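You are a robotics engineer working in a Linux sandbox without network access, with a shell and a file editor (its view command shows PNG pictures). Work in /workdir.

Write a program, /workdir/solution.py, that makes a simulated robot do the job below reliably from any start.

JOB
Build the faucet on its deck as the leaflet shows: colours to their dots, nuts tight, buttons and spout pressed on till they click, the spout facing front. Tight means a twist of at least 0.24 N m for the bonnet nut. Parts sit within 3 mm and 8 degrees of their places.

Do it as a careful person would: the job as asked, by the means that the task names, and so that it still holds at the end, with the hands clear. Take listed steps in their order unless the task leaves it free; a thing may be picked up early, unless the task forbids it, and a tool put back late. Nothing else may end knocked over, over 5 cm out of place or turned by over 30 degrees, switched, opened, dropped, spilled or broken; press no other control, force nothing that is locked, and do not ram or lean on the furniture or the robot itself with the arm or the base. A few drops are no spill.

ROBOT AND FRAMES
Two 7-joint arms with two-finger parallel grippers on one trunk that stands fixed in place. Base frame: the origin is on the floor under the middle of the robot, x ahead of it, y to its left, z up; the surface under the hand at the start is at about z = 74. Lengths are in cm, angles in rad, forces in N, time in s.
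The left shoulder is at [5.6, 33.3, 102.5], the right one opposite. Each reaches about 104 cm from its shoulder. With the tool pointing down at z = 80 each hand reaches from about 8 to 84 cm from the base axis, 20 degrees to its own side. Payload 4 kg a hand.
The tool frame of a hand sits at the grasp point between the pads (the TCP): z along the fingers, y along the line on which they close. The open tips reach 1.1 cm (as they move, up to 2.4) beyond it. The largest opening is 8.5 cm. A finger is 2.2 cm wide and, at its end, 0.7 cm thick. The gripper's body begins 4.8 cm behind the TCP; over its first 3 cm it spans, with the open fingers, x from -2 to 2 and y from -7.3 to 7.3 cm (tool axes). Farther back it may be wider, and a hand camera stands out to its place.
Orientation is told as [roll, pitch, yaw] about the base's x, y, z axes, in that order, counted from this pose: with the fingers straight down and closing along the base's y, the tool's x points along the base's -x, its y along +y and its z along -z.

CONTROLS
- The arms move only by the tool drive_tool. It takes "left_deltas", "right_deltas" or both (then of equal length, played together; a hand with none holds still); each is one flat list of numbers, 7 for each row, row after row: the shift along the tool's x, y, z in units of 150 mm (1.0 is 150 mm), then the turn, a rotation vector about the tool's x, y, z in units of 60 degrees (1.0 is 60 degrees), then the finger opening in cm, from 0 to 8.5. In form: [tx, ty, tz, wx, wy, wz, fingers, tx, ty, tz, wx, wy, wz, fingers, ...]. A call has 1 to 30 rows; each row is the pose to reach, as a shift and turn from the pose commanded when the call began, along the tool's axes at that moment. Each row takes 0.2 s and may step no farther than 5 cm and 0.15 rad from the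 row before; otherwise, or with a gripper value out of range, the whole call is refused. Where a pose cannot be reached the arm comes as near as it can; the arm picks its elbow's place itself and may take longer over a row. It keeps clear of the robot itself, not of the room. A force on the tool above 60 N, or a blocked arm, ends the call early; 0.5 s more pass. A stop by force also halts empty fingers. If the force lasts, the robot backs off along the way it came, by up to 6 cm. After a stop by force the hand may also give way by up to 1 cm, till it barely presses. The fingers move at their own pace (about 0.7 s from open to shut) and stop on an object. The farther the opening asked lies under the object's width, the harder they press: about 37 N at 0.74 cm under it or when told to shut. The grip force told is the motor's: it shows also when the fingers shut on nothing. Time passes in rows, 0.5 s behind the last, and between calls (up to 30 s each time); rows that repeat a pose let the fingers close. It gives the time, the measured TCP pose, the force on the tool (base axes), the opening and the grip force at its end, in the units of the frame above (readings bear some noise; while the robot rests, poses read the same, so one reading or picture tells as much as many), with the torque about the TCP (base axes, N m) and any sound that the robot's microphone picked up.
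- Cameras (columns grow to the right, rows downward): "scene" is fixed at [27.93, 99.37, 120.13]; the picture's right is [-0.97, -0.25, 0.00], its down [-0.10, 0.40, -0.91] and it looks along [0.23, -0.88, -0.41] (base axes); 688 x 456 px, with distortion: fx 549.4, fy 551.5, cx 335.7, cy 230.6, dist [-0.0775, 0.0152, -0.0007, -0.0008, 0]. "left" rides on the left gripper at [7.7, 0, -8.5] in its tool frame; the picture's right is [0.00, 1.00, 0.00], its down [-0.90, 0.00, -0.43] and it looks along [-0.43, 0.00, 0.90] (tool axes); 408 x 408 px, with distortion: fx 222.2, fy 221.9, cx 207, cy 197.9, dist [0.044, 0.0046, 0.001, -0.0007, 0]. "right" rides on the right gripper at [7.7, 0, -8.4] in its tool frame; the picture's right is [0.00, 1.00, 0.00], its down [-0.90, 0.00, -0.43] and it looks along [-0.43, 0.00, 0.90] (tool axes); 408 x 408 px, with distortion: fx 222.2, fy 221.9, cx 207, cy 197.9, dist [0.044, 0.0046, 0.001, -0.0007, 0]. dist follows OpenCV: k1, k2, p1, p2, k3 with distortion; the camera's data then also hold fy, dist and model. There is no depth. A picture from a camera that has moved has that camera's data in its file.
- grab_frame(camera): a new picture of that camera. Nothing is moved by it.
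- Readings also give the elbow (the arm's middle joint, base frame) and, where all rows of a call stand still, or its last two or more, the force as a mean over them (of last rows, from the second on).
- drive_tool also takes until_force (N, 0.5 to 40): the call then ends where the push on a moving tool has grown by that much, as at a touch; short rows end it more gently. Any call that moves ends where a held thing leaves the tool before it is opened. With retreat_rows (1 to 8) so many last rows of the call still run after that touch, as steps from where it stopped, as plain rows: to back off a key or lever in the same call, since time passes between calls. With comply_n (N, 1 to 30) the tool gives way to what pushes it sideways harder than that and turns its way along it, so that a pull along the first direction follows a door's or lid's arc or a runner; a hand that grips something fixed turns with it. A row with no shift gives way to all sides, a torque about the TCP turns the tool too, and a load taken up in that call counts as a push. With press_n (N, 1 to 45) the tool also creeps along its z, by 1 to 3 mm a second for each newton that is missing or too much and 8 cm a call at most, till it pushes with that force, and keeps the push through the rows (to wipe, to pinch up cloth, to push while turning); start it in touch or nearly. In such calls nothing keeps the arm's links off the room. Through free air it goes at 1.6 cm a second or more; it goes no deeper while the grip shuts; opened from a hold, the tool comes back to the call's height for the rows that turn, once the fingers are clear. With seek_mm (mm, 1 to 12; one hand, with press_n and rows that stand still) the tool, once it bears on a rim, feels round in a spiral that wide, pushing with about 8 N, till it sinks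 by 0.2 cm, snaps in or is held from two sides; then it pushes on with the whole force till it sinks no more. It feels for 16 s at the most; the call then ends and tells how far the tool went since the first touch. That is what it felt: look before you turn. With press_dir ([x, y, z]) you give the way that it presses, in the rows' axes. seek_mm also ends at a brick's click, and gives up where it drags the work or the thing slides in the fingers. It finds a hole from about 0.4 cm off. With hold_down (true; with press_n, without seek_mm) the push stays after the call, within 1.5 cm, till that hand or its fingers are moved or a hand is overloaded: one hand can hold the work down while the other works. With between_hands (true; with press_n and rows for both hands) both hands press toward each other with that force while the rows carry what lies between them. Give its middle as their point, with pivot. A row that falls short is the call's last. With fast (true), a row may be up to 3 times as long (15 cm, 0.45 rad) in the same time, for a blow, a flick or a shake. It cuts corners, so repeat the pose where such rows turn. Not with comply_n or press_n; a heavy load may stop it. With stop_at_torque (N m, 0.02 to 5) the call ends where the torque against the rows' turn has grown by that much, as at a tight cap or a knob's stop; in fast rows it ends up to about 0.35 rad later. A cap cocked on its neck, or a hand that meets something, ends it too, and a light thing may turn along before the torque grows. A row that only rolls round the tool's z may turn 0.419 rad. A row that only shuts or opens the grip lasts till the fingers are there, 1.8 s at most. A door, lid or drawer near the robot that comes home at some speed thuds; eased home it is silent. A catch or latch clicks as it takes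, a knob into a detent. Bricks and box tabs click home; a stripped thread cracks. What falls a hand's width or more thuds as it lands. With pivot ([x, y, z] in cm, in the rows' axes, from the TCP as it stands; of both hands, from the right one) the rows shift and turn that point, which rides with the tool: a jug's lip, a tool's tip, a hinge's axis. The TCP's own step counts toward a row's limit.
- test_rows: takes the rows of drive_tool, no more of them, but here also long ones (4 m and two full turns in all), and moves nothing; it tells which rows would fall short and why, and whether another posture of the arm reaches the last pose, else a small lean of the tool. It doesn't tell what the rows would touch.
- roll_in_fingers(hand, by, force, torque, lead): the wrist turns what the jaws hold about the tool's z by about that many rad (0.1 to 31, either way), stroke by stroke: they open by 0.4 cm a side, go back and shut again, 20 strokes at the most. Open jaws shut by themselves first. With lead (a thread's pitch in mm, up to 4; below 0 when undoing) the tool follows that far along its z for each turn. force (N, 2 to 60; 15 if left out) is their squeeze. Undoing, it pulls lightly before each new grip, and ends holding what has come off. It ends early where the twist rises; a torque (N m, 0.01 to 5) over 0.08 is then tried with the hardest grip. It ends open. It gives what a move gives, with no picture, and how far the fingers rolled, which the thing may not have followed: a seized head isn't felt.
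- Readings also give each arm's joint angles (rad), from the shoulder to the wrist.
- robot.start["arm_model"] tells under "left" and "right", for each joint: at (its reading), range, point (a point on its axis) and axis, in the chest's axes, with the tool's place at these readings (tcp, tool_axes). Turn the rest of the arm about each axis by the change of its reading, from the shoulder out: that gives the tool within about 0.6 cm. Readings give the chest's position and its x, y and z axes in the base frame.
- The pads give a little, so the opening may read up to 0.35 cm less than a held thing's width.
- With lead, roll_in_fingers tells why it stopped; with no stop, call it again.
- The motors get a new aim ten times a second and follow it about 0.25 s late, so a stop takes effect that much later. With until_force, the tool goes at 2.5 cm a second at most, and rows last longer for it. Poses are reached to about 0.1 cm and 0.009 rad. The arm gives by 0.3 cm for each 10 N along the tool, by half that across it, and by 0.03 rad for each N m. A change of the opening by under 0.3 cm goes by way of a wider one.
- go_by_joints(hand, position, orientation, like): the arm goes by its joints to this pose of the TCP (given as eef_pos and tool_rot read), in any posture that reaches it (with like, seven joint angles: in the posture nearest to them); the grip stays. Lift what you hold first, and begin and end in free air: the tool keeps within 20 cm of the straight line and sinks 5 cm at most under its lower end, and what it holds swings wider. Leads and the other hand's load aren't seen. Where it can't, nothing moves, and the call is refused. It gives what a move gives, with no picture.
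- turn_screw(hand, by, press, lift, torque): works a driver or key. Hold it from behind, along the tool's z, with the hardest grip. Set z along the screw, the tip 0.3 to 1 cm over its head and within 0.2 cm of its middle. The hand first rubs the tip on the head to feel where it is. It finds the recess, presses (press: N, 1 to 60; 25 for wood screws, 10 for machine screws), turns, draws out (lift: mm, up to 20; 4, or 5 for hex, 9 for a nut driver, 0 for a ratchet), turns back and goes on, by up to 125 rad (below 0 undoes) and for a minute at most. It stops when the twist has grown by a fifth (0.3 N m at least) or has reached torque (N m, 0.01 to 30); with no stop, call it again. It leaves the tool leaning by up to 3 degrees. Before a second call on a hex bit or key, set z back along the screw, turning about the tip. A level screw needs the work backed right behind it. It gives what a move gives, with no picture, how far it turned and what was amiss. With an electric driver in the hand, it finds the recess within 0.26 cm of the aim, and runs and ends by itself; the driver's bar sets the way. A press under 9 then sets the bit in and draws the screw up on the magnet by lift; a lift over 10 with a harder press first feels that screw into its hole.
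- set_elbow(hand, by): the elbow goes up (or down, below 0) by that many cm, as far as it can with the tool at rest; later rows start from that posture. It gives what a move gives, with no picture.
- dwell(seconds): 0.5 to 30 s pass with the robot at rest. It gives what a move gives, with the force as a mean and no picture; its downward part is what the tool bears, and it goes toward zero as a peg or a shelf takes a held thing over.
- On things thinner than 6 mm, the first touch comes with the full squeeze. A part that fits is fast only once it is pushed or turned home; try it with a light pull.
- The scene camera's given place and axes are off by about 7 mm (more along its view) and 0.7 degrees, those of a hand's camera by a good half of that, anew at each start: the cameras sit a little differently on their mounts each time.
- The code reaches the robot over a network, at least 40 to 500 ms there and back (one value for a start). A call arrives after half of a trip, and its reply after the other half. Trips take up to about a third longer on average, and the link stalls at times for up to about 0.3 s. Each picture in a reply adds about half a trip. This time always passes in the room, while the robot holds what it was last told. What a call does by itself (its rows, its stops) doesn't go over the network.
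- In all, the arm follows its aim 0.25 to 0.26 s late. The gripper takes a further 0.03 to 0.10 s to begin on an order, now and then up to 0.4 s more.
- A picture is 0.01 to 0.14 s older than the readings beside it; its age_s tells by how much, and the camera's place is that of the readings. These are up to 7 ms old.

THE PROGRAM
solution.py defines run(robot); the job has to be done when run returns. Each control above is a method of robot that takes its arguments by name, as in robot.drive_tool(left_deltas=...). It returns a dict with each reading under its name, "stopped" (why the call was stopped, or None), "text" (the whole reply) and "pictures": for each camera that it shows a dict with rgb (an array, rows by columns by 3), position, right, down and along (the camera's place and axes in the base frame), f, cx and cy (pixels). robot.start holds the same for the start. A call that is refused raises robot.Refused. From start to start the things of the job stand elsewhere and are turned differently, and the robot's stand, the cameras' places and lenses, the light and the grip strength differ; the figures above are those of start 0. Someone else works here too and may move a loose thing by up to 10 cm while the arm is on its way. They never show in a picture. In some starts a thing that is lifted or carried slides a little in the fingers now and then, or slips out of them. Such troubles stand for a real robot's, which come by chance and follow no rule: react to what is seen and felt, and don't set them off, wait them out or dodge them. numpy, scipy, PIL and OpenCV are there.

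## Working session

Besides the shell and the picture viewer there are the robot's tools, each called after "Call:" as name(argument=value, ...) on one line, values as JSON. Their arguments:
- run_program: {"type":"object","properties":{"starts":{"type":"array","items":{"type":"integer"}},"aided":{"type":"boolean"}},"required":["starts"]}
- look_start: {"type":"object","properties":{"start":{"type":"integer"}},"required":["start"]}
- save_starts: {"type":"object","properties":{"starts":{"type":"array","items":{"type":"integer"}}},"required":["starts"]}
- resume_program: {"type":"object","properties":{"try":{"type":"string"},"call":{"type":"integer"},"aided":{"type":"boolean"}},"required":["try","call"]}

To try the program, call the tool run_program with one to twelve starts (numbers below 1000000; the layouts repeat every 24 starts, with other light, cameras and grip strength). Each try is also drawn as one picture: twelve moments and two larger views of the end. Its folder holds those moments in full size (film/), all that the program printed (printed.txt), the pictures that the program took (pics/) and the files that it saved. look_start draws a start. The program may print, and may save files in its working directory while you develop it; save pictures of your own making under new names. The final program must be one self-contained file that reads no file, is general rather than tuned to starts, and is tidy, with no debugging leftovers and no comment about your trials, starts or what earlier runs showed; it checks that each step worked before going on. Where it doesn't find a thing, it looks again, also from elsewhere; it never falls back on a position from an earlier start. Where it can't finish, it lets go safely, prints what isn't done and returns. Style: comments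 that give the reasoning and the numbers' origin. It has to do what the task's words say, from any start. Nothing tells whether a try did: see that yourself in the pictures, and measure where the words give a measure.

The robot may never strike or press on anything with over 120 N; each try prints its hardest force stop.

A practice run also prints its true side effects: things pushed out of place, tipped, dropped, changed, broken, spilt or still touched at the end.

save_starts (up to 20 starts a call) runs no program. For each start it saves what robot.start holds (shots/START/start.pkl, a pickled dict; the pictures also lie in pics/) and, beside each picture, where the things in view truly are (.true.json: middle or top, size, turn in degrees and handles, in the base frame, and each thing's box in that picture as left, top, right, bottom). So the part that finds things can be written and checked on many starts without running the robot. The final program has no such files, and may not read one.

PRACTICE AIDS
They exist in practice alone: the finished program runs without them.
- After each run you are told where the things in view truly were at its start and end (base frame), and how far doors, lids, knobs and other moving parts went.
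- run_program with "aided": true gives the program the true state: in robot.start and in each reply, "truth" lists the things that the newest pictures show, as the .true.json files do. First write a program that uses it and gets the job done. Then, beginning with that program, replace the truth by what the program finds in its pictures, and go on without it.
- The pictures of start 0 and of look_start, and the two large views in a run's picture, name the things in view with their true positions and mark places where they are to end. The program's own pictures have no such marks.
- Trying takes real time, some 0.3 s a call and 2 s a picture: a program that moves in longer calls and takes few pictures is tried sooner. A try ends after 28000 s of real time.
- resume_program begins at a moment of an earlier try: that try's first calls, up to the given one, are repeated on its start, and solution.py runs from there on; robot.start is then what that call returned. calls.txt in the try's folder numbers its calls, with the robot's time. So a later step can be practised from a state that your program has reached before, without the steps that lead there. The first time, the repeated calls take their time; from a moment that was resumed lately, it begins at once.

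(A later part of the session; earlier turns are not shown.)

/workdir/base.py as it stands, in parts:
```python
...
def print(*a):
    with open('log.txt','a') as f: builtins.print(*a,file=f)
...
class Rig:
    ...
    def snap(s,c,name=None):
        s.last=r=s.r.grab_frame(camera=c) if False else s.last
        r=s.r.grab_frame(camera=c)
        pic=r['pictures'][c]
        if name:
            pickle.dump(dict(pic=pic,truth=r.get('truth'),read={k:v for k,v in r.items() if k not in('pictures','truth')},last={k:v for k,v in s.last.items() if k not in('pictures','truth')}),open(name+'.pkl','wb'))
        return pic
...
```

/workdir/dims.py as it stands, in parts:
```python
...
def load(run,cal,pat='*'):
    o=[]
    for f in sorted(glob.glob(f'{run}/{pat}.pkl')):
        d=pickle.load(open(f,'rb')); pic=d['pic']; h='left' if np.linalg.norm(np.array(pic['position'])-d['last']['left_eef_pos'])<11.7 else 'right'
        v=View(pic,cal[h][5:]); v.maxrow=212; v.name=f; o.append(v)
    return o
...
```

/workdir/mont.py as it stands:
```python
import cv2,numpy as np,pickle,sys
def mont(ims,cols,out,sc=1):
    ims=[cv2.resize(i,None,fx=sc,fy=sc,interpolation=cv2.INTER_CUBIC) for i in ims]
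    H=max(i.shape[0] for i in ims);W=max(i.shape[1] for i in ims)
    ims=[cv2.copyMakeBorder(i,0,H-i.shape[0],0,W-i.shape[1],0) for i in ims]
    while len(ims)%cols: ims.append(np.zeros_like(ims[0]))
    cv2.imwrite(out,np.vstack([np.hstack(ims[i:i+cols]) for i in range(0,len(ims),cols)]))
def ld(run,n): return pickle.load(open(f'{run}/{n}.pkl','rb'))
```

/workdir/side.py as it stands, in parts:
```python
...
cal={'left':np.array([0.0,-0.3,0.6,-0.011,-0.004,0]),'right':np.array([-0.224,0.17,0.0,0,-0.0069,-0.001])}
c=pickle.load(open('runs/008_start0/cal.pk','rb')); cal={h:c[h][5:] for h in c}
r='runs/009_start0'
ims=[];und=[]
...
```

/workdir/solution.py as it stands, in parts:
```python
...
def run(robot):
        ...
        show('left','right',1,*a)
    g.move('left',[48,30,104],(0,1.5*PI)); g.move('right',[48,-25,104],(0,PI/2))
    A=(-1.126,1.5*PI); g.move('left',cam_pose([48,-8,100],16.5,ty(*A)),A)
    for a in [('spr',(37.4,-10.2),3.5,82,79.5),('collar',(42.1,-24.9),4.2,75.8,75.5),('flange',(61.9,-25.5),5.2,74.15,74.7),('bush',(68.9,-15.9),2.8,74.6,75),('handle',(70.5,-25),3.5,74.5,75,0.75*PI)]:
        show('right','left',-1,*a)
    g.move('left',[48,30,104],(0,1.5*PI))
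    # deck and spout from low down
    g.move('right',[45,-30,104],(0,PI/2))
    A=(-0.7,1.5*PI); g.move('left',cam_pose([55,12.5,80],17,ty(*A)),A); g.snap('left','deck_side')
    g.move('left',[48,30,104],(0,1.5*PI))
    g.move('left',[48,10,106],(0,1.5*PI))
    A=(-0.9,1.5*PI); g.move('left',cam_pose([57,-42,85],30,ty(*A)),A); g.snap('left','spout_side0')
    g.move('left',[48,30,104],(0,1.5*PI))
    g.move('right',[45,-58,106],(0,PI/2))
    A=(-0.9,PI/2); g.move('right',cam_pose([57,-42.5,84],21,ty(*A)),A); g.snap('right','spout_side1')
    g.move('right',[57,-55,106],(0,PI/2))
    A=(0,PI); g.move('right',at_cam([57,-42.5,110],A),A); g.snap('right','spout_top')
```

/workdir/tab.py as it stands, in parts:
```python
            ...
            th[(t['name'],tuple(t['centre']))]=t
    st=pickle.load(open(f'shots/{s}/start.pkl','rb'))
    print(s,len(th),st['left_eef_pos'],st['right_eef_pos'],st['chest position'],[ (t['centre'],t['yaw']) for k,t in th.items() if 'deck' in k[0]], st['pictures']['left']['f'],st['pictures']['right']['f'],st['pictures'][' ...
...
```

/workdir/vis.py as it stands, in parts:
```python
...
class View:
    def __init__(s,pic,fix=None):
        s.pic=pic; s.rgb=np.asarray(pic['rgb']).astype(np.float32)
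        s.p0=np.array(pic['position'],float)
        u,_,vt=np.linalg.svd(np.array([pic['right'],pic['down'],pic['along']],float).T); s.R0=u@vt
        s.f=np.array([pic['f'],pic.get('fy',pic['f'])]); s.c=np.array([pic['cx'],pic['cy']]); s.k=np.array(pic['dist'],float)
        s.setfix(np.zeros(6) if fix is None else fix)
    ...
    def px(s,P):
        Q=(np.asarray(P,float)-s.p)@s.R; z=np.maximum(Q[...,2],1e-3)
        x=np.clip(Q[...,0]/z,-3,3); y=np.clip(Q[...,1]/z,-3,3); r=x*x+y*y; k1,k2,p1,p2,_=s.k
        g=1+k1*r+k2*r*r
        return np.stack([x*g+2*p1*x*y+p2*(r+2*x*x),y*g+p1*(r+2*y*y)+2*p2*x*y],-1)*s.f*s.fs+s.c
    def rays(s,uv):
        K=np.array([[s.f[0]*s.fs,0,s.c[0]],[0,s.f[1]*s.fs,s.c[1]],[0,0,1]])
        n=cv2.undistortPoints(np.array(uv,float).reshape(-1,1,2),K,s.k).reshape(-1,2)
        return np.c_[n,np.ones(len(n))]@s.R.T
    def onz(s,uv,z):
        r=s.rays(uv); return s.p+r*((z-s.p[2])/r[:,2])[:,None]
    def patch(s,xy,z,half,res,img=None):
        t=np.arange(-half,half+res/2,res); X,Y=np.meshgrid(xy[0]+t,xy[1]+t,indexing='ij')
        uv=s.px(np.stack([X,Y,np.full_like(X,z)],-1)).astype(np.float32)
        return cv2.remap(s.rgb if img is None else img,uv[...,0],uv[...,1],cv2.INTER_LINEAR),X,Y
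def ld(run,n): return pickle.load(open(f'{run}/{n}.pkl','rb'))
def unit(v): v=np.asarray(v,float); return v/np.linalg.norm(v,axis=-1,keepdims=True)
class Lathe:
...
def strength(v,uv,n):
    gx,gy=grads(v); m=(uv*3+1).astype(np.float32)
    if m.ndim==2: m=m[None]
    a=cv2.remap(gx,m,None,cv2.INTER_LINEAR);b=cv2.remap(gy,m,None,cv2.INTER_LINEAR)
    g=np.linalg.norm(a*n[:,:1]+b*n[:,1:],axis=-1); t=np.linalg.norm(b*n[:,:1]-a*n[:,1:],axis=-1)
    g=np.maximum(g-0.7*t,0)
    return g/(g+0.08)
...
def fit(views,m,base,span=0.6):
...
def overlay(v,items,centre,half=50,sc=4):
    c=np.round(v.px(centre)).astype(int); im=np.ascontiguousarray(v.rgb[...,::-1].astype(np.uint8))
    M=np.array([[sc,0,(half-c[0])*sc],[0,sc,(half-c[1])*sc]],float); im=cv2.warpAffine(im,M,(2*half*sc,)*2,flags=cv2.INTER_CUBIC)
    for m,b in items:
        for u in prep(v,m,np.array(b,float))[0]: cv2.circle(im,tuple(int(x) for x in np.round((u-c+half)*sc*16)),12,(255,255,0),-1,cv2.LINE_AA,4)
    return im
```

View /workdir/v/a.png

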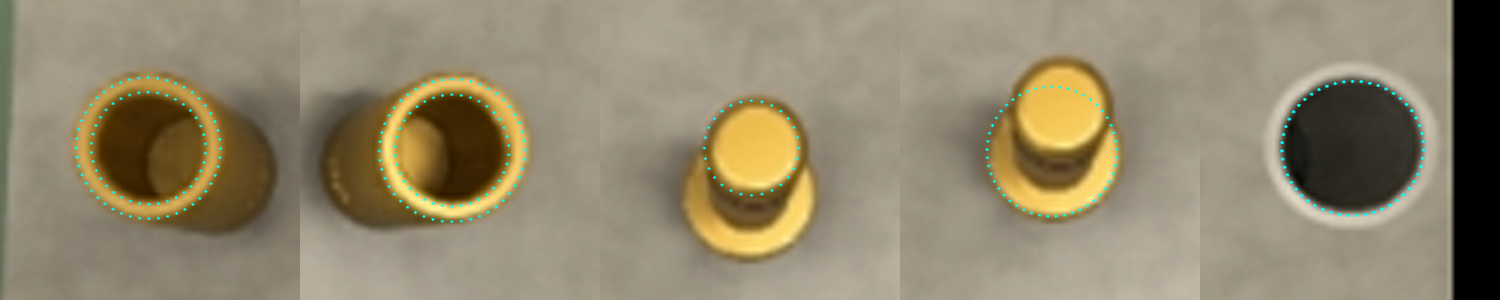

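```bash
cd /workdir; cat > sp.py <<'E'
from vis import *
from mont import mont
np.set_printoptions(suppress=True,precision=2)
cal=pickle.load(open('runs/008_start0/cal.pk','rb'))
S=View(ld('runs/009_start0','spout_side1')['pic'],cal['right'][5:]); T=View(ld('runs/009_start0','spout_top')['pic'],cal['right'][5:])
def un(x,y,k): return np.array([407-(x-469*k)/1.15,407-y/1.15])
def tri(obs):
    A=np.zeros((3,3));b=np.zeros(3)
    for v,uv in obs:
        r=unit(v.rays(uv)[0]);M=np.eye(3)-np.outer(r,r);A+=M;b+=M@v.p
    return np.linalg.solve(A,b)
b=tri([(S,un(735,318,1)),(T,un(1127,398,2))]);o=tri([(S,un(598,282,1)),(T,un(1122,299,2))]);print(b,o,np.linalg.norm((b-o)[:2]))
for nm,pts in(('block',[(636,348),(770,345),(790,396),(625,404)]),):
  for z in(75.2,75.4,75.6): print(z,S.onz([un(*p,1) for p in pts],z)[:,:2].tolist().__repr__()[:0],S.onz([un(*p,1) for p in pts],z)[:,:2].ravel())
for z in(75.2,75.4,75.6): print(z,T.onz([un(*p,2) for p in [(1155,325),(1160,424),(1106,429)]],z)[:,:2].ravel())
d=unit((o-b)*[1,1,0]); 
A,Z=np.meshgrid(np.arange(-4,14,.025),np.arange(92,73,-.025))
uv=S.px(np.stack([b[0]+d[0]*A,b[1]+d[1]*A,Z],-1)).astype(np.float32)
im=np.ascontiguousarray(cv2.remap(S.rgb,uv[...,0],uv[...,1],cv2.INTER_CUBIC).clip(0,255).astype(np.uint8)[...,::-1])
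for k in range(-4,14): cv2.line(im,((k+4)*40,0),((k+4)*40,760),(0,200,200) if k==0 else (90,90,90),1)
for z in range(74,92): cv2.line(im,(0,(92-z)*40),(720,(92-z)*40),(90,90,90),1); cv2.putText(im,str(z),(0,(92-z)*40),0,.45,(0,255,255))
D=View(ld('runs/009_start0','deck_side')['pic'],cal['left'][5:])
g=overlay(D,[],[65.1,13.9,75.6],60,6)
C=View(ld('runs/005_start0','collar')['pic'],cal['right'][5:])
m=Lathe([(1.35,0),(1.35,1.8),(2.1,1.8),(2.1,3)],[(0.95,0),(0.95,2.7),(1.2,3)],[(1.35,0),(2.1,1.8),(2.1,3),(1.2,3),(.95,2.7)],[((2.1,1.8),(2.1,3)),((1.35,0),(1.35,1.8))])
p,s=fit([C],m,[42.1,-24.9,74]);print(p,s)
mont([im,overlay(C,[(m,p)],p+[0,0,2],50,7)],2,'v/a.png')
E
python3 sp.py
```

```text
[ 59.77 -46.1   79.48] [ 50.61 -46.91  82.59] 9.20223278407887
75.2  [ 51.85 -43.39  63.31 -43.05  63.12 -48.35  52.48 -48.91]
75.4  [ 51.92 -43.67  63.22 -43.34  63.03 -48.56  52.54 -49.12]
75.6  [ 52.   -43.95  63.13 -43.63  62.94 -48.77  52.61 -49.32]
75.2 [ 52.27 -43.65  62.58 -42.84  62.99 -48.71]
75.4 [ 52.3  -43.64  62.55 -42.83  62.95 -48.68]
75.6 [ 52.32 -43.63  62.52 -42.83  62.92 -48.64]
[ 42.17 -24.77  74.  ] 0.5613809417810375
```

View /workdir/v/a.png

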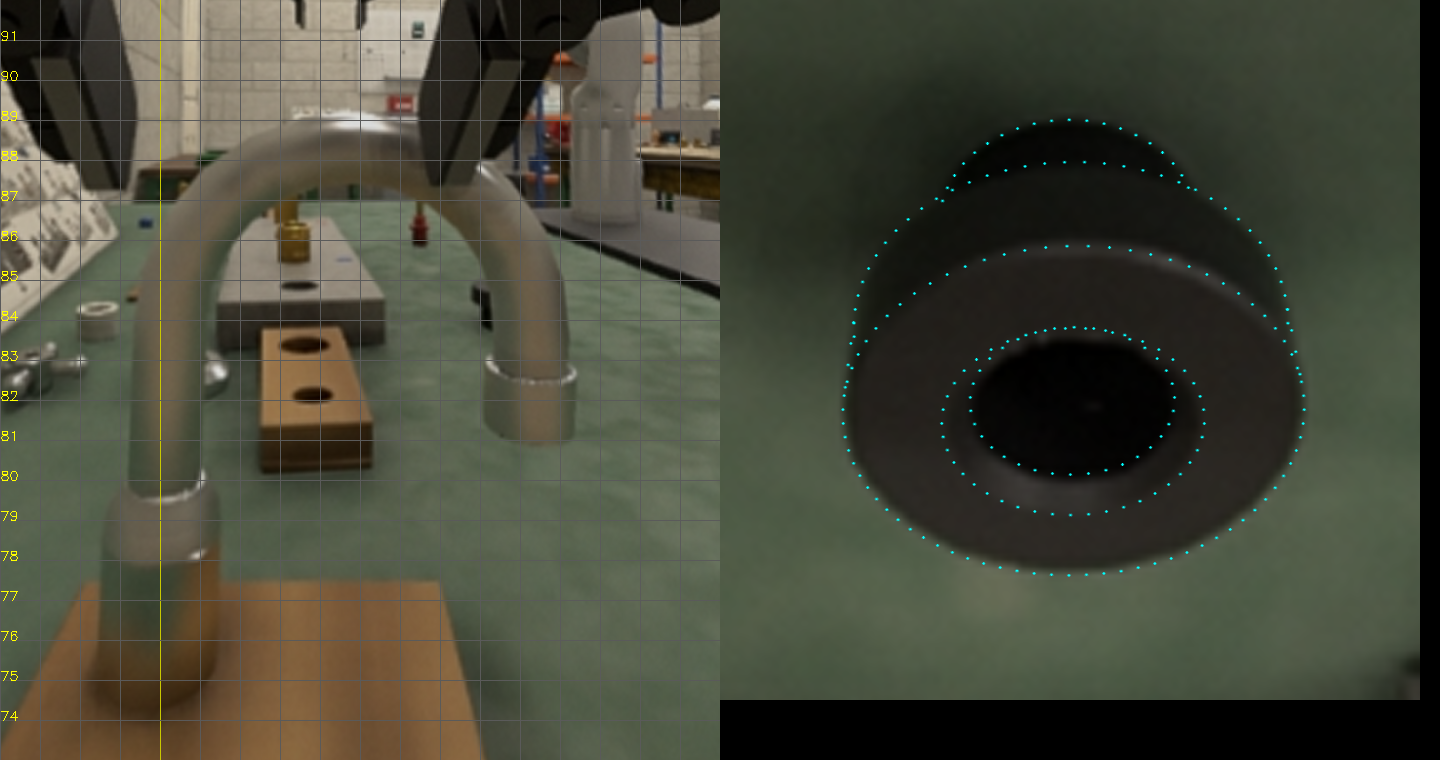

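```bash
cd /workdir; cat > col.py <<'E'
from vis import *
import json,collections
np.set_printoptions(suppress=True,precision=2,linewidth=200)
zones={'valve cover':(4.5,1.0,1.7),'cross handle':(2,0.55,0.85),'spout flange':(1.3,1.75,2.2),'swivel bush':(2,1.05,1.25),'sprayer collar':(3,1.35,1.85),'side sprayer':(10.7,1.0,1.3),'bonnet nut':(1.6,1.05,1.55),'red index button':(1.2,0,0.6),'red cartridge':(2.4,0.8,1.1),'blue cartridge':(2.4,0.8,1.1),'base gasket':(0.4,1.8,2.3)}
st=collections.defaultdict(list); mats=[]
for s in range(24):
    S=pickle.load(open(f'shots/{s}/start.pkl','rb'))
    for h in('left','right'):
        v=View(S['pictures'][h]); L=np.log(cv2.GaussianBlur(v.rgb,(0,0),0.7)+8)
        F=np.dstack([L[...,0]-L[...,1],L[...,2]-L[...,1],L[...,1]])
        f=F[:210].reshape(-1,3); g=f[(f[:,0]<-0.03)&(f[:,1]<0)]; m=np.median(g,0); mats.append(np.r_[m,np.percentile(g[:,0]-m[0],[1,99]),len(g)/len(f)]); F-=m
        for t in json.load(open(f'shots/{s}/pics/000_{h}.true.json'))['things']:
            c=np.array(t['centre']); c[2]=t['foot_top_z'][0]
            if 'deck' in t['name']:
                p=v.px([[c[0]-2,c[1]+y,77.5] for y in (-6,9)])
                for u in p:
                    if 0<u[0]<407 and 0<u[1]<225: st['deck'].append(F[int(u[1]),int(u[0])])
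            if 'gasket' in t['name']:
                u=v.px(c+[0,0,.4])
                if 0<u[0]<407 and 0<u[1]<340 and (u[1]<225 or abs(u[0]-207)<50): st['wood'].append(F[int(u[1]),int(u[0])])
            if t['name'] not in zones: continue
            z,r0,r1=zones[t['name']]; u=v.px(c+[0,0,z])
            if not(15<u[0]<392 and 15<u[1]<330 and (u[1]<215 or abs(u[0]-207)<50)): continue
            c,_=fit([v],Lathe([(0,0),(0,.01)],rings=[(t['size'][0]/2 if 'handle' not in t['name'] else 1.1,0)]),c+[0,0,z],0.9)
            im,X,Y=v.patch(c,c[2],2.5,0.1,F); r=np.hypot(X-c[0],Y-c[1]); st[t['name']].append(np.median(im[(r>=r0)&(r<r1)],0))
mats=np.array(mats);print(mats.min(0),np.median(mats,0),mats.max(0))
for k,l in st.items(): print(k,len(l),*[np.percentile(np.array(l)[:,i],[0,10,50,90,100]) for i in range(3)])
E
python3 col.py
```

```text
[-0.19 -0.27  4.59 -0.04  0.03  0.7 ] [-0.13 -0.21  4.87 -0.03  0.06  0.85] [-0.08 -0.12  5.13 -0.03  0.13  0.98]
deck 75 [0.18 0.18 0.19 0.21 0.35] [-0.35  0.07  0.09  0.1   0.11] [-0.45 -0.12  0.04  0.14  0.19]
red cartridge 24 [0.77 0.83 0.92 1.03 1.11] [-0.03 -0.02  0.01  0.06  0.08] [-1.01 -0.92 -0.84 -0.59 -0.39]
valve cover 38 [0.13 0.15 0.17 0.18 0.19] [0.07 0.07 0.08 0.11 0.13] [-0.06  0.02  0.1   0.16  0.21]
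blue cartridge 25 [-0.21 -0.2  -0.1  -0.04 -0.01] [0.46 0.51 0.57 0.62 0.63] [-0.68 -0.62 -0.54 -0.36 -0.31]
bonnet nut 22 [0.34 0.35 0.37 0.37 0.39] [-0.55 -0.54 -0.52 -0.5  -0.5 ] [-0.18 -0.14 -0.09 -0.05  0.2 ]
red index button 15 [0.99 0.99 1.01 1.04 1.08] [0.01 0.01 0.02 0.04 0.04] [-0.63 -0.6  -0.57 -0.53 -0.48]
cross handle 13 [0.12 0.13 0.17 0.17 0.18] [0.09 0.09 0.13 0.21 0.23] [0.1  0.12 0.31 0.6  0.63]
spout flange 15 [0.11 0.12 0.15 0.16 0.17] [0.07 0.07 0.08 0.18 0.22] [0.02 0.06 0.16 0.45 0.53]
swivel bush 10 [0.12 0.13 0.15 0.15 0.15] [0.09 0.09 0.11 0.13 0.17] [0.34 0.39 0.45 0.53 0.56]
sprayer collar 13 [0.16 0.17 0.17 0.18 0.18] [0.12 0.13 0.13 0.14 0.15] [-0.73 -0.67 -0.43 -0.33 -0.29]
side sprayer 11 [0.17 0.17 0.18 0.18 0.18] [0.12 0.13 0.14 0.15 0.15] [-0.75 -0.72 -0.55 -0.42 -0.36]
wood 36 [0.32 0.37 0.39 0.41 0.43] [-0.3  -0.28 -0.26 -0.23 -0.18] [-0.72 -0.01  0.09  0.18  0.28]
base gasket 36 [0.19 0.21 0.24 0.27 0.3 ] [-0.1  -0.01  0.05  0.08  0.1 ] [-1.03 -0.97 -0.93 -0.84 -0.14]
```

```bash
mkdir -p /workdir/src; cd /workdir/src; cat > a_head.py <<'E'
"""Builds the kitchen faucet of the leaflet on its deck.

The hand cameras survey the bench and are calibrated on the deck.  Each part is then
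found by its colours, measured by fitting its outline to close pictures, gripped with
the hand and the lean that reach it, set in by feel and looked at once more.

Lengths are in cm, angles in rad, forces in N.  The sizes of the parts, the deck and the
gripper were measured in calibrated camera pictures, to about half a millimetre.
"""
import itertools
from dataclasses import dataclass

import cv2
import numpy as np
from scipy.optimize import least_squares
from scipy.spatial.transform import Rotation

PI = np.pi
EX, EY, UP = np.eye(3)
TABLE = 74.0
BENCH = np.array([[26.0, -78.0], [98.0, 70.0]])   # corners of the stretch that the arms can work

# The deck, from the foot of its middle post: x to the back, y to the left; heights over the floor.
DECK_TOP = TABLE + 3.5
VALVE_TOP = DECK_TOP + 2.9
POST_TOP = DECK_TOP + 5.9
VALVE_Y, DOT_X, HOLE_Y = 10.2, -4.2, -18.8
DECK_MIDDLE_Y, DECK_HALF = -4.0, (5.5, 18.5)

# The leaflet's stand: half its width, its height, and how far it leans back per cm of height.
LEAFLET_HALF, LEAFLET_HEIGHT, LEAFLET_LEAN = 20.5, 26.5, 0.54

# The spout: radius of its bend, and the height over its foot at which the bend begins.
BEND, BEND_Z = 4.5, 8.6


class Trouble(Exception):
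    """A step went wrong in a way that another attempt may mend."""


class GiveUp(Exception):
    """The job cannot be carried on."""


def unit(v):
    v = np.asarray(v, float)
    return v / np.maximum(np.linalg.norm(v, axis=-1, keepdims=True), 1e-9)


def turn(rotvec):
    return Rotation.from_rotvec(rotvec).as_matrix()


def heading(angle):
    return np.array([np.cos(angle), np.sin(angle), 0.0])


def wrap(angle, period=2 * PI):
    return (angle + period / 2) % period - period / 2


def apart(a, b):
    """Distance seen from above."""
    return float(np.hypot(a[0] - b[0], a[1] - b[1]))


def ramp(x, zero, one):
    return np.clip((x - zero) / (one - zero), 0, 1).astype(np.float32)


E
cat > b_shapes.py <<'E'
# ---------------------------------------------------------------------------------- shapes

class Lathe:
    """A round body about its own z, with the edges that a camera sees on it.

    outer and bore are lists of (radius, height); rings are the corners that show as edges.
    """

    def __init__(self, outer, bore=((0, 0), (0, 1)), rings=(), at=(0, 0, 0), axis=UP):
        self.outer, self.bore, self.rings = np.array(outer, float), np.array(bore, float), rings
        self.at = np.array(at, float)
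        self.axes = Rotation.align_vectors([axis], [UP])[0].as_matrix()

    def inside(self, points):
        q = (points - self.at) @ self.axes
        rho, z = np.hypot(q[..., 0], q[..., 1]), q[..., 2]
        bore = np.interp(z, self.bore[:, 1], self.bore[:, 0])
        skin = 0.035   # so that a point on the surface does not hide itself
        return ((z > self.outer[0, 1] + skin) & (z < self.outer[-1, 1] - skin)
                & (rho < np.interp(z, self.outer[:, 1], self.outer[:, 0]) - skin)
                & ((bore == 0) | (rho > bore + skin)))

    def edges(self, eye):
        """Points and directions of the rings and of the flanks' outline, six to the cm."""
        eye = (eye - self.at) @ self.axes
        points, along = [np.zeros((0, 3))], [np.zeros((0, 3))]
        for r, z in self.rings:
            a = np.linspace(0, 2 * PI, 4 * int(max(5, 9 * r)), endpoint=False)
            points.append(np.c_[r * np.cos(a), r * np.sin(a), np.full(len(a), z)])
            along.append(np.c_[-np.sin(a), np.cos(a), 0 * a])
        facing, off = np.arctan2(eye[1], eye[0]), max(np.hypot(eye[0], eye[1]), 1e-6)
        for (r0, z0), (r1, z1) in zip(self.outer, self.outer[1:]):
            grazing = (r0 + (r1 - r0) / max(z1 - z0, 1e-6) * (eye[2] - z0)) / off
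            if z1 - z0 < 0.5 or abs(grazing) > 0.9:
                continue
            for a in (facing + np.arccos(grazing), facing - np.arccos(grazing)):
                foot, top = r0 * heading(a) + z0 * UP, r1 * heading(a) + z1 * UP
                n = max(1, int(6 * np.linalg.norm(np.cross(top - foot, unit(eye - foot)))))
                points.append(foot + (np.arange(n)[:, None] + 0.5) / n * (top - foot))
                along.append(np.tile(unit(top - foot), (n, 1)))
        return np.vstack(points) @ self.axes.T + self.at, np.vstack(along) @ self.axes.T

    def surface(self):
        """Points on the outer surface, for the room that the body takes."""
        a = np.arange(8) * PI / 4
        q = np.vstack([np.c_[r * np.cos(a), r * np.sin(a), np.full(8, z)] for r, z in self.outer])
        return q @ self.axes.T + self.at


def seen_edges(shape, eye):
    """The edges of a shape (a list of lathes) that it does not hide from the eye itself."""
    points, along = (np.vstack(x) for x in zip(*(piece.edges(eye) for piece in shape)))
    steps = np.linspace(0.35, 3.3, 40)[:, None] ** 2
    sight = points[:, None] + unit(eye - points)[:, None] * steps
    hidden = np.any([piece.inside(sight).any(1) for piece in shape], 0)
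    return points[~hidden], along[~hidden]


def flat(*radii):
    return [Lathe([(0, 0), (0, 0.01)], rings=[(r, 0) for r in radii])]


def spout_line(angles):
    """The middle of the spout's bend; its foot is at the origin and its outlet toward +x."""
    return np.c_[BEND * (1 - np.cos(angles)), 0 * angles, BEND_Z + BEND * np.sin(angles)]


def spout_shape():
    line = spout_line(np.linspace(0, PI, 11))
    bend = [Lathe([(0.9, -0.1), (0.9, np.linalg.norm(b - a) + 0.1)], at=a, axis=unit(b - a))
            for a, b in zip(line, line[1:])]
    return bend + [Lathe([(1.35, 0), (1.35, 3.7), (1.05, 4.7), (0.9, 4.7), (0.9, BEND_Z)],
                         rings=[(1.35, 0), (1.05, 4.7)]),
                   Lathe([(1.1, 6.2), (1.1, 7.7), (0.9, 7.7), (0.9, BEND_Z)],
                         rings=[(1.1, 6.2), (1.1, 7.7)], at=2 * BEND * EX)]


def handle_shape():
    arm = [(0.45, 1.0), (0.45, 2.3), (0.65, 2.45), (0.65, 2.75), (0.38, 3.0)]
    return [Lathe([(1.1, 0), (1.1, 2)], [(0.43, 0), (0.43, 2)], [(1.1, 0), (1.1, 2), (0.43, 2)])] + [
        Lathe(arm, rings=[(0.65, 2.6), (0.38, 3.0)], at=1.2 * UP, axis=heading(k * PI / 2)) for k in range(4)]


@dataclass(eq=False)
class Kind:
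    """One sort of part.

    zones tell how it looks from above: (tint, height, inner radius, outer radius), where a
    tint with a leading "-" must be absent and "own" stands for the part's red or blue.
    width is what the jaws close on, tip the height of their ends over the part's foot, and
    lean the most that the tool may lean when the part is set into its place.
    """
    name: str
    shape: list
    zones: list
    width: float
    tip: float
    lean: float

    def __post_init__(self):
        self.surface = np.vstack([piece.surface() for piece in self.shape])
        self.height = self.surface[:, 2].max()
        self.radius = np.hypot(*self.surface[:, :2].T).max()


GASKET = Kind("gasket", [Lathe([(2.6, 0), (2.6, 0.4)], [(1.5, 0), (1.5, 0.4)], [(2.6, 0), (2.6, 0.4), (1.5, 0.4)])],
              [("dark", 0.4, 1.7, 2.35), ("-dark", 0.4, 0, 1.0), ("-dark", 0.3, 3.1, 3.5)], 5.2, -0.25, 0.65)
CARTRIDGE = Kind("cartridge",
                 [Lathe([(0.95, 0.1), (0.95, 2.1), (1.28, 2.1), (1.28, 2.5), (0.72, 2.5), (0.72, 3.7),
                         (0.38, 3.7), (0.38, 7.1)], rings=[(0.95, 0.1), (1.28, 2.1), (1.28, 2.5), (0.36, 7.07)])],
                 [("own", 2.4, 0.6, 1.1), ("warm", 6.6, 0, 0.2), ("warm", 5.2, 0, 0.2), ("-own", 2.3, 2.0, 2.5)],
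                 0.8, 4.6, 0.65)
NUT = Kind("bonnet nut", [Lathe([(1.8, 0), (1.8, 1.6)], [(1.45, 0), (1.45, 1.2), (0.8, 1.2), (0.8, 1.6)],
                                [(1.78, 0), (1.8, 1.57), (0.8, 1.6)])],
           [("warm", 1.6, 1.0, 1.6), ("-warm", 0.8, 2.5, 2.9), ("-pale", 1.6, 0, 0.5)], 3.55, 0.3, 0.0)
COVER = Kind("valve cover", [Lathe([(2.6, 0), (2.6, 1.2), (2.35, 1.6), (2.2, 4.2), (0.55, 4.7)],
                                   [(2.05, 0), (2.05, 4.0), (0.55, 4.0), (0.55, 4.7)],
                                   [(2.6, 0), (2.2, 4.2), (0.55, 4.7)])],
             [("grey", 4.45, 0.8, 1.9), ("mat", 2.3, 3.6, 4.1), ("-dark", 4.45, 0.8, 1.9)], 4.55, 2.0, 0.65)
HANDLE = Kind("cross handle", handle_shape(),
              [("grey", 2.0, 0.5, 1.0), ("cross", 1.3, 1.5, 2.8), ("mat", 1.0, 3.6, 4.0)], 3.3, 0.4, 0.0)
BUTTON = Kind("index button", [Lathe([(0.93, 0), (0.93, 1.1), (0.5, 1.33)], rings=[(0.92, 0.03), (0.93, 1.08)])],
              [("own", 1.0, 0, 0.65), ("-own", 0.7, 1.45, 1.9), ("-warm", 5.2, 0, 0.3)], 1.88, 0.25, 0.0)
BUSH = Kind("swivel bush", [Lathe([(1.39, 0), (1.39, 2)], [(0.95, 0), (0.95, 2)], [(1.39, 0), (1.39, 2), (0.98, 2)])],
            [("white", 2.0, 1.0, 1.3), ("-white", 2.0, 0, 0.5), ("mat", 1.0, 2.1, 2.7)], 2.75, 0.4, 0.65)
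FLANGE = Kind("spout flange", [Lathe([(2.6, 0), (2.6, 0.85), (2.1, 1.4)], [(1.5, 0), (1.5, 1.4)],
                                     [(2.6, 0), (2.6, 0.85), (2.1, 1.4), (1.5, 1.4)])],
              [("grey", 1.25, 1.65, 2.35), ("mat", 0.7, 0, 0.8), ("mat", 0.5, 3.1, 3.6)], 5.18, 0.17, 0.35)
SPOUT = Kind("spout", spout_shape(), [], 1.8, 7.6, 0.35)
COLLAR = Kind("sprayer collar", [Lathe([(1.35, 0), (1.35, 1.8), (2.1, 1.8), (2.1, 3)], [(0.95, 0), (0.95, 2.6), (1.2, 3)],
                                       [(1.35, 0), (2.1, 1.8), (2.1, 3), (0.95, 2.6)])],
              [("dark", 3.0, 1.2, 1.9), ("black", 2.7, 0, 0.6), ("mat", 2.3, 2.8, 3.3)], 4.15, 1.95, 0.35)
SPRAYER = Kind("side sprayer", [Lathe([(0.85, 0), (0.85, 2.2), (1.28, 2.2), (1.4, 8.5), (1.5, 8.6), (1.75, 9.3),
                                       (1.75, 10.3), (1.4, 10.8)],
                                      rings=[(0.85, 0), (1.28, 2.2), (1.5, 8.6), (1.75, 9.3), (1.75, 10.3)])],
               [("dark", 10.3, 0, 1.45), ("-black", 10.8, 0, 0.5), ("-dark", 9.7, 2.4, 2.9)], 3.45, 8.2, 0.65)

# The parts that lie about on the bench: (kind, colour, how many).
KIT = [(GASKET, None, 3), (CARTRIDGE, "red", 1), (CARTRIDGE, "blue", 1), (NUT, None, 2), (COVER, None, 2),
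       (HANDLE, None, 2), (BUTTON, "red", 1), (BUTTON, "blue", 1), (BUSH, None, 1), (FLANGE, None, 1),
       (COLLAR, None, 1), (SPRAYER, None, 1)]
RACK_TOP = TABLE + 1.4    # the gaskets lie on pedestals
HOLDER_TOP = TABLE + 1.1  # the spout stands on a peg in a wooden block


@dataclass(eq=False)
class Thing:
    """A part and where it is: the middle of its foot and its axes."""
    kind: Kind
    colour: str
    pos: np.ndarray
    axes: np.ndarray

    @property
    def name(self):
        return f"{self.colour} {self.kind.name}" if self.colour else self.kind.name

    @property
    def yaw(self):
        return np.arctan2(self.axes[1, 0], self.axes[0, 0])

    def surface(self):
        return self.kind.surface @ self.axes.T + self.pos


E
cat > c_view.py <<'E'
# -------------------------------------------------------------------------------- pictures

def tip_reach(opening):
    """How far the finger ends lie beyond the TCP: 1.1 open, 2.4 shut, on links 5.7 long."""
    return np.sqrt(5.715 ** 2 - (opening / 2 - 0.55) ** 2) - 3.28


def mat_colour(pictures):
    """Log colour of the green mat, the white balance for all of one camera's pictures."""
    logs = np.vstack([log_colour(p["rgb"])[:200:3, ::3].reshape(-1, 3) for p in pictures])
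    green = logs[(logs[:, 0] < -0.02) & (logs[:, 1] < 0.02) & (logs[:, 2] > 3.5)]
    if len(green) < 500:
        raise GiveUp("the bench is not in view")
    return np.median(green, 0)


def log_colour(rgb):
    logs = np.log(cv2.GaussianBlur(np.asarray(rgb, np.float32), (0, 0), 0.6) + 8)
    return np.dstack([logs[..., 0] - logs[..., 1], logs[..., 2] - logs[..., 1], logs[..., 1]])


class Camera:
    """A hand camera: its nominal mount, the error of that mount, and the mat's colour in it."""

    def __init__(self, picture, tool_pos, tool_axes):
        pos, axes = self.nominal(picture)
        self.mount_pos, self.mount_axes = (pos - tool_pos) @ tool_axes, tool_axes.T @ axes
        self.error = np.zeros(6)   # shift and turn, in the camera's own axes
        self.mat = mat_colour([picture])

    @staticmethod
    def nominal(picture):
        axes = np.array([picture["right"], picture["down"], picture["along"]], float).T
        return np.array(picture["position"], float), Rotation.from_matrix(axes).as_matrix()


class View:
    """One picture of a hand camera, with the geometry and the colour classes read from it."""

    def __init__(self, picture, camera, opening):
        self.picture, self.camera, self.opening = picture, camera, opening
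        self.rgb = np.asarray(picture["rgb"], np.uint8)
        self.size = np.array(self.rgb.shape[1::-1])
        self.focal = np.array([picture["f"], picture.get("fy", picture["f"])], float)
        self.centre = np.array([picture["cx"], picture["cy"]], float)
        self.dist = np.array(picture.get("dist", np.zeros(5)), float)
        self.given = Camera.nominal(picture)
        self.tool_axes = self.given[1] @ camera.mount_axes.T
        self.tool_pos = self.given[0] - self.tool_axes @ camera.mount_pos
        self.refresh()

    def refresh(self):
        """Take over the camera's present calibration."""
        pos, axes = self.given
        self.eye, self.axes = pos + axes @ self.camera.error[:3], axes @ turn(self.camera.error[3:])
        self._tints = self._slopes = None

    def pixels(self, points):
        q = (np.asarray(points, float) - self.eye) @ self.axes
        x, y = (np.clip(q[..., k] / np.maximum(q[..., 2], 1e-3), -2, 2) for k in (0, 1))
        k1, k2, p1, p2 = self.dist[:4]
        rr = x * x + y * y
        grow = 1 + k1 * rr + k2 * rr * rr
        return np.stack([x * grow + 2 * p1 * x * y + p2 * (rr + 2 * x * x),
                         y * grow + p1 * (rr + 2 * y * y) + 2 * p2 * x * y], -1) * self.focal + self.centre

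    def rays(self, pixels):
        lens = np.array([[self.focal[0], 0, self.centre[0]], [0, self.focal[1], self.centre[1]], [0, 0, 1]])
        q = cv2.undistortPoints(np.array(pixels, float).reshape(-1, 1, 2), lens, self.dist).reshape(-1, 2)
        return np.c_[q, np.ones(len(q))] @ self.axes.T

    def on_level(self, pixels, z):
        rays = self.rays(pixels)
        return self.eye + rays * ((z - self.eye[2]) / np.minimum(rays[:, 2], -0.05))[:, None]

    def behind_gripper(self, points, margin):
        """Whether the sight of each point crosses the fingers, their links or the palm."""
        eye = (self.eye - self.tool_pos) @ self.tool_axes
        sight = (points - self.tool_pos) @ self.tool_axes - eye
        half, tip = self.opening / 2, tip_reach(self.opening)
        hidden = np.zeros(len(points), bool)
        for x in (2.0, 1.12, 0.4, -0.4, -1.12, -2.0):
            t = (x - eye[0]) / np.minimum(sight[:, 0], -1e-6)
            y, z = np.abs(eye[1] + t * sight[:, 1]), eye[2] + t * sight[:, 2]
            back = tip - z
            gap = np.interp(z, [-7.3, tip - 4.4], [0.6, half]) - margin
            flank = half + 1.5 + 1.3 * np.maximum(back - 3.2, 0) + margin
            begins = -margin if abs(x) < 2 else 3.7 - margin
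            hidden |= (t < 1) & (((back > begins) & (y > gap) & (y < flank)) | (z < margin - 4.8))
        return hidden

    def shows(self, points, margin=0.1):
        uv = self.pixels(points)
        return (uv > 3).all(-1) & (uv < self.size - 4).all(-1) & ~self.behind_gripper(points, margin)

    @property
    def tints(self):
        """Soft maps (0 to 1) of the colour classes, and of where the gripper leaves the view free.

        Against the mat, in logs of red/green and blue/green: grey lies at (0.17, 0.11),
        red at (0.95, 0), blue at (-0.1, 0.55), wood at (0.39, -0.26), brass at (0.37, -0.52).
        """
        if self._tints is None:
            a, b, level = np.moveaxis(log_colour(self.rgb) - self.camera.mat.astype(np.float32), -1, 0)
            cols, rows = np.meshgrid(np.arange(1.5, self.size[0], 4), np.arange(1.5, self.size[1], 4))
            far = self.eye + 100 * self.rays(np.c_[cols.ravel(), rows.ravel()])
            covered = self.behind_gripper(far, 0.3).reshape(cols.shape).astype(np.float32)
            free = (cv2.resize(covered, tuple(self.size)) < 0.25).astype(np.float32)
            mat = ramp(np.hypot(a, b), 0.15, 0.09)
            # Shadows of the arms darken whole stretches, so brightness counts against the mat nearby.
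            small = cv2.resize(np.dstack([mat * free * level, mat * free]), (34, 34), interpolation=cv2.INTER_AREA)
            small = cv2.resize(cv2.GaussianBlur(small, (0, 0), 2.5), tuple(self.size))
            level = level - small[..., 0] / (small[..., 1] + 0.02)
            red = ramp(a, 0.45, 0.62) * ramp(b, -0.35, -0.22)
            warm = ramp(b, -0.1, -0.2) * (1 - red)
            grey = ramp(np.hypot(a - 0.18, b - 0.11), 0.17, 0.11) * ramp(a + 0.6 * b, 0.09, 0.16)
            self._tints = dict(
                free=free, mat=mat, red=red, blue=ramp(b - a, 0.25, 0.4), warm=warm, grey=grey,
                wood=warm * ramp(b, -0.46, -0.38), pale=ramp(level, -0.5, -0.2) * warm,
                white=grey * ramp(level, 0.12, 0.3), paper=(1 - mat) * ramp(level, -0.2, 0.0),
                dark=ramp(np.hypot(a - 0.2, b - 0.1), 0.22, 0.15) * ramp(level, -0.1, -0.3),
                black=ramp(level, -0.9, -1.25))
        return self._tints

    def sample(self, tint, points):
        """The tint at points (rows, columns, 3) and how far each is in free view."""
        uv = self.pixels(points).astype(np.float32)
        free = cv2.remap(self.tints["free"], uv, None, cv2.INTER_LINEAR)
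        return cv2.remap(self.tints[tint], uv, None, cv2.INTER_LINEAR) * free, free

    def edge_strength(self, uv, normal):
        """0 to 1 for an edge across each normal; it saturates, so that glints do not outweigh the rest."""
        if self._slopes is None:
            image = np.sqrt(self.rgb.astype(np.float32) + 6)
            image = cv2.resize(image / np.median(image[:200]), None, fx=2, fy=2, interpolation=cv2.INTER_CUBIC)
            image = cv2.GaussianBlur(image, (0, 0), 1.1)
            self._slopes = [cv2.Sobel(image, cv2.CV_32F, *order) / 4 for order in ((1, 0), (0, 1))]
        gx, gy = (cv2.remap(slope, (2 * uv + 0.5).astype(np.float32), None, cv2.INTER_LINEAR) for slope in self._slopes)
        nx, ny = normal[:, :1].astype(np.float32), normal[:, 1:].astype(np.float32)
        across, lengthwise = gx * nx + gy * ny, gy * nx - gx * ny
        g = np.sqrt(np.einsum("...c,...c", across, across)) - 0.7 * np.sqrt(np.einsum("...c,...c", lengthwise, lengthwise))
        g = np.maximum(g, 0)
        return g / (g + 0.08)


def slide(direction, span):
    """A freedom for fit: a shift by up to span."""
    return np.r_[direction, 0, 0, 0] * span


def spin(axis, span):
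    """A freedom for fit: a turn by up to span."""
    return np.r_[0, 0, 0, axis] * span


def on_table(span):
    return [slide(EX, span), slide(EY, span)]


def fit(views, shape, pos, axes, freedoms, pivot=None):
    """Move a shape within its freedoms till its edges lie on the pictures' edges.

    A grid search, each round three times as fine.  Returns place, axes and mean edge strength.
    """
    pos, freedoms = np.array(pos, float), np.array(freedoms, float)
    pivot = pos if pivot is None else pivot
    per_side = {1: 15, 2: 12, 3: 6, 4: 4}[len(freedoms)]
    quality = 0.0
    for _ in range(4):
        grid = np.array(list(itertools.product(np.linspace(-1, 1, 2 * per_side + 1), repeat=len(freedoms))))
        total, count = np.zeros(len(grid)), 0
        for view in views:
            points, along = seen_edges(shape, (view.eye - pos) @ axes)
            points, along = points @ axes.T + pos, along @ axes.T
            free = view.shows(points)
            if free.sum() < 8:
                continue
            points, along = points[free], along[free]
            uv = view.pixels(points)
            tangent = unit(view.pixels(points + 0.01 * along) - uv)
            flows = np.array([view.pixels(points + 0.1 * (f[:3] + np.cross(f[3:], points - pivot))) - uv
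                              for f in freedoms]) / 0.1
            moved = uv + (grid @ flows.reshape(len(flows), -1)).reshape(len(grid), -1, 2)
            total += view.edge_strength(moved, np.c_[-tangent[:, 1], tangent[:, 0]]).sum(1)
            count += len(points)
        if not count:
            break
        best = np.argmax(total - 1e-6 * (grid ** 2).sum(1))
        move, quality = grid[best] @ freedoms, total[best] / count
        pos, pivot = turn(move[3:]) @ (pos - pivot) + pivot + move[:3], pivot + move[:3]
        axes = turn(move[3:]) @ axes
        freedoms, per_side = freedoms * 1.3 / per_side, 3
    return pos, axes, quality


E
cat > d_find.py <<'E'
# --------------------------------------------------------------------------------- finding

class Plan:
    """A grid over a stretch of the bench, onto which the pictures are laid, level by level."""
    CELL = 0.2

    def __init__(self, views, low, high):
        self.views, self.low = views, np.array(low[:2], float)
        self.x, self.y = np.meshgrid(*(np.arange(low[k], high[k], self.CELL) for k in (0, 1)), indexing="ij")
        self.levels = {}

    def level(self, z):
        """For each view: the window of the grid that it covers, its pixels and their weights."""
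        z = round(z, 1)
        if z not in self.levels:
            self.levels[z] = []
            for view in self.views:
                # Sights flatter than 48 degrees from upright show more of a part's flank than of its top.
                reach = 1.1 * (view.eye[2] - z)
                low, high = (np.clip((view.eye[:2] + r - self.low) / self.CELL, 0, self.x.shape).astype(int)
                             for r in (-reach, reach))
                window = np.s_[low[0]:high[0], low[1]:high[1]]
                x, y = self.x[window], self.y[window]
                if x.size:
                    uv = view.pixels(np.dstack([x, y, np.full_like(x, z)])).astype(np.float32)
                    weight = ramp(np.hypot(x - view.eye[0], y - view.eye[1]), reach, 0.4 * reach)
                    weight *= cv2.remap(view.tints["free"], uv, None, cv2.INTER_LINEAR)
                    self.levels[z].append((view, window, uv, weight))
        return self.levels[z]

    def tint(self, name, z):
        """The weighted sum of a tint over the views, and the sum of the weights."""
        total, weights = np.zeros((2, *self.x.shape), np.float32)
        for view, window, uv, weight in self.level(z):
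            total[window] += weight * cv2.remap(view.tints[name], uv, None, cv2.INTER_LINEAR)
            weights[window] += weight
        return total, weights

    def ring(self, name, z, inner, outer, lobes=0):
        """Mean of a tint on a ring round each cell; with lobes, that harmonic of it (complex)."""
        n = int(np.ceil(outer / self.CELL))
        x, y = np.mgrid[-n:n + 1, -n:n + 1] * self.CELL
        ring = ((np.hypot(x, y) >= inner - 0.01) & (np.hypot(x, y) <= outer + 0.01)).astype(np.float32)
        ring /= ring.sum()
        total, weights = self.tint(name, z)
        weights = cv2.filter2D(weights, -1, ring)
        if lobes:
            wave = ring * np.exp(1j * lobes * np.arctan2(y, x))
            total = cv2.filter2D(total, -1, wave.real) + 1j * cv2.filter2D(total, -1, wave.imag)
        else:
            total = cv2.filter2D(total, -1, ring)
        return total / np.maximum(weights, 1e-3), weights > 0.05

    def likeness(self, zones, colour, floor):
        """How well each cell matches the zones (0 to 1), and a cross's yaw there."""
        shares, yaw = [], np.zeros_like(self.x)
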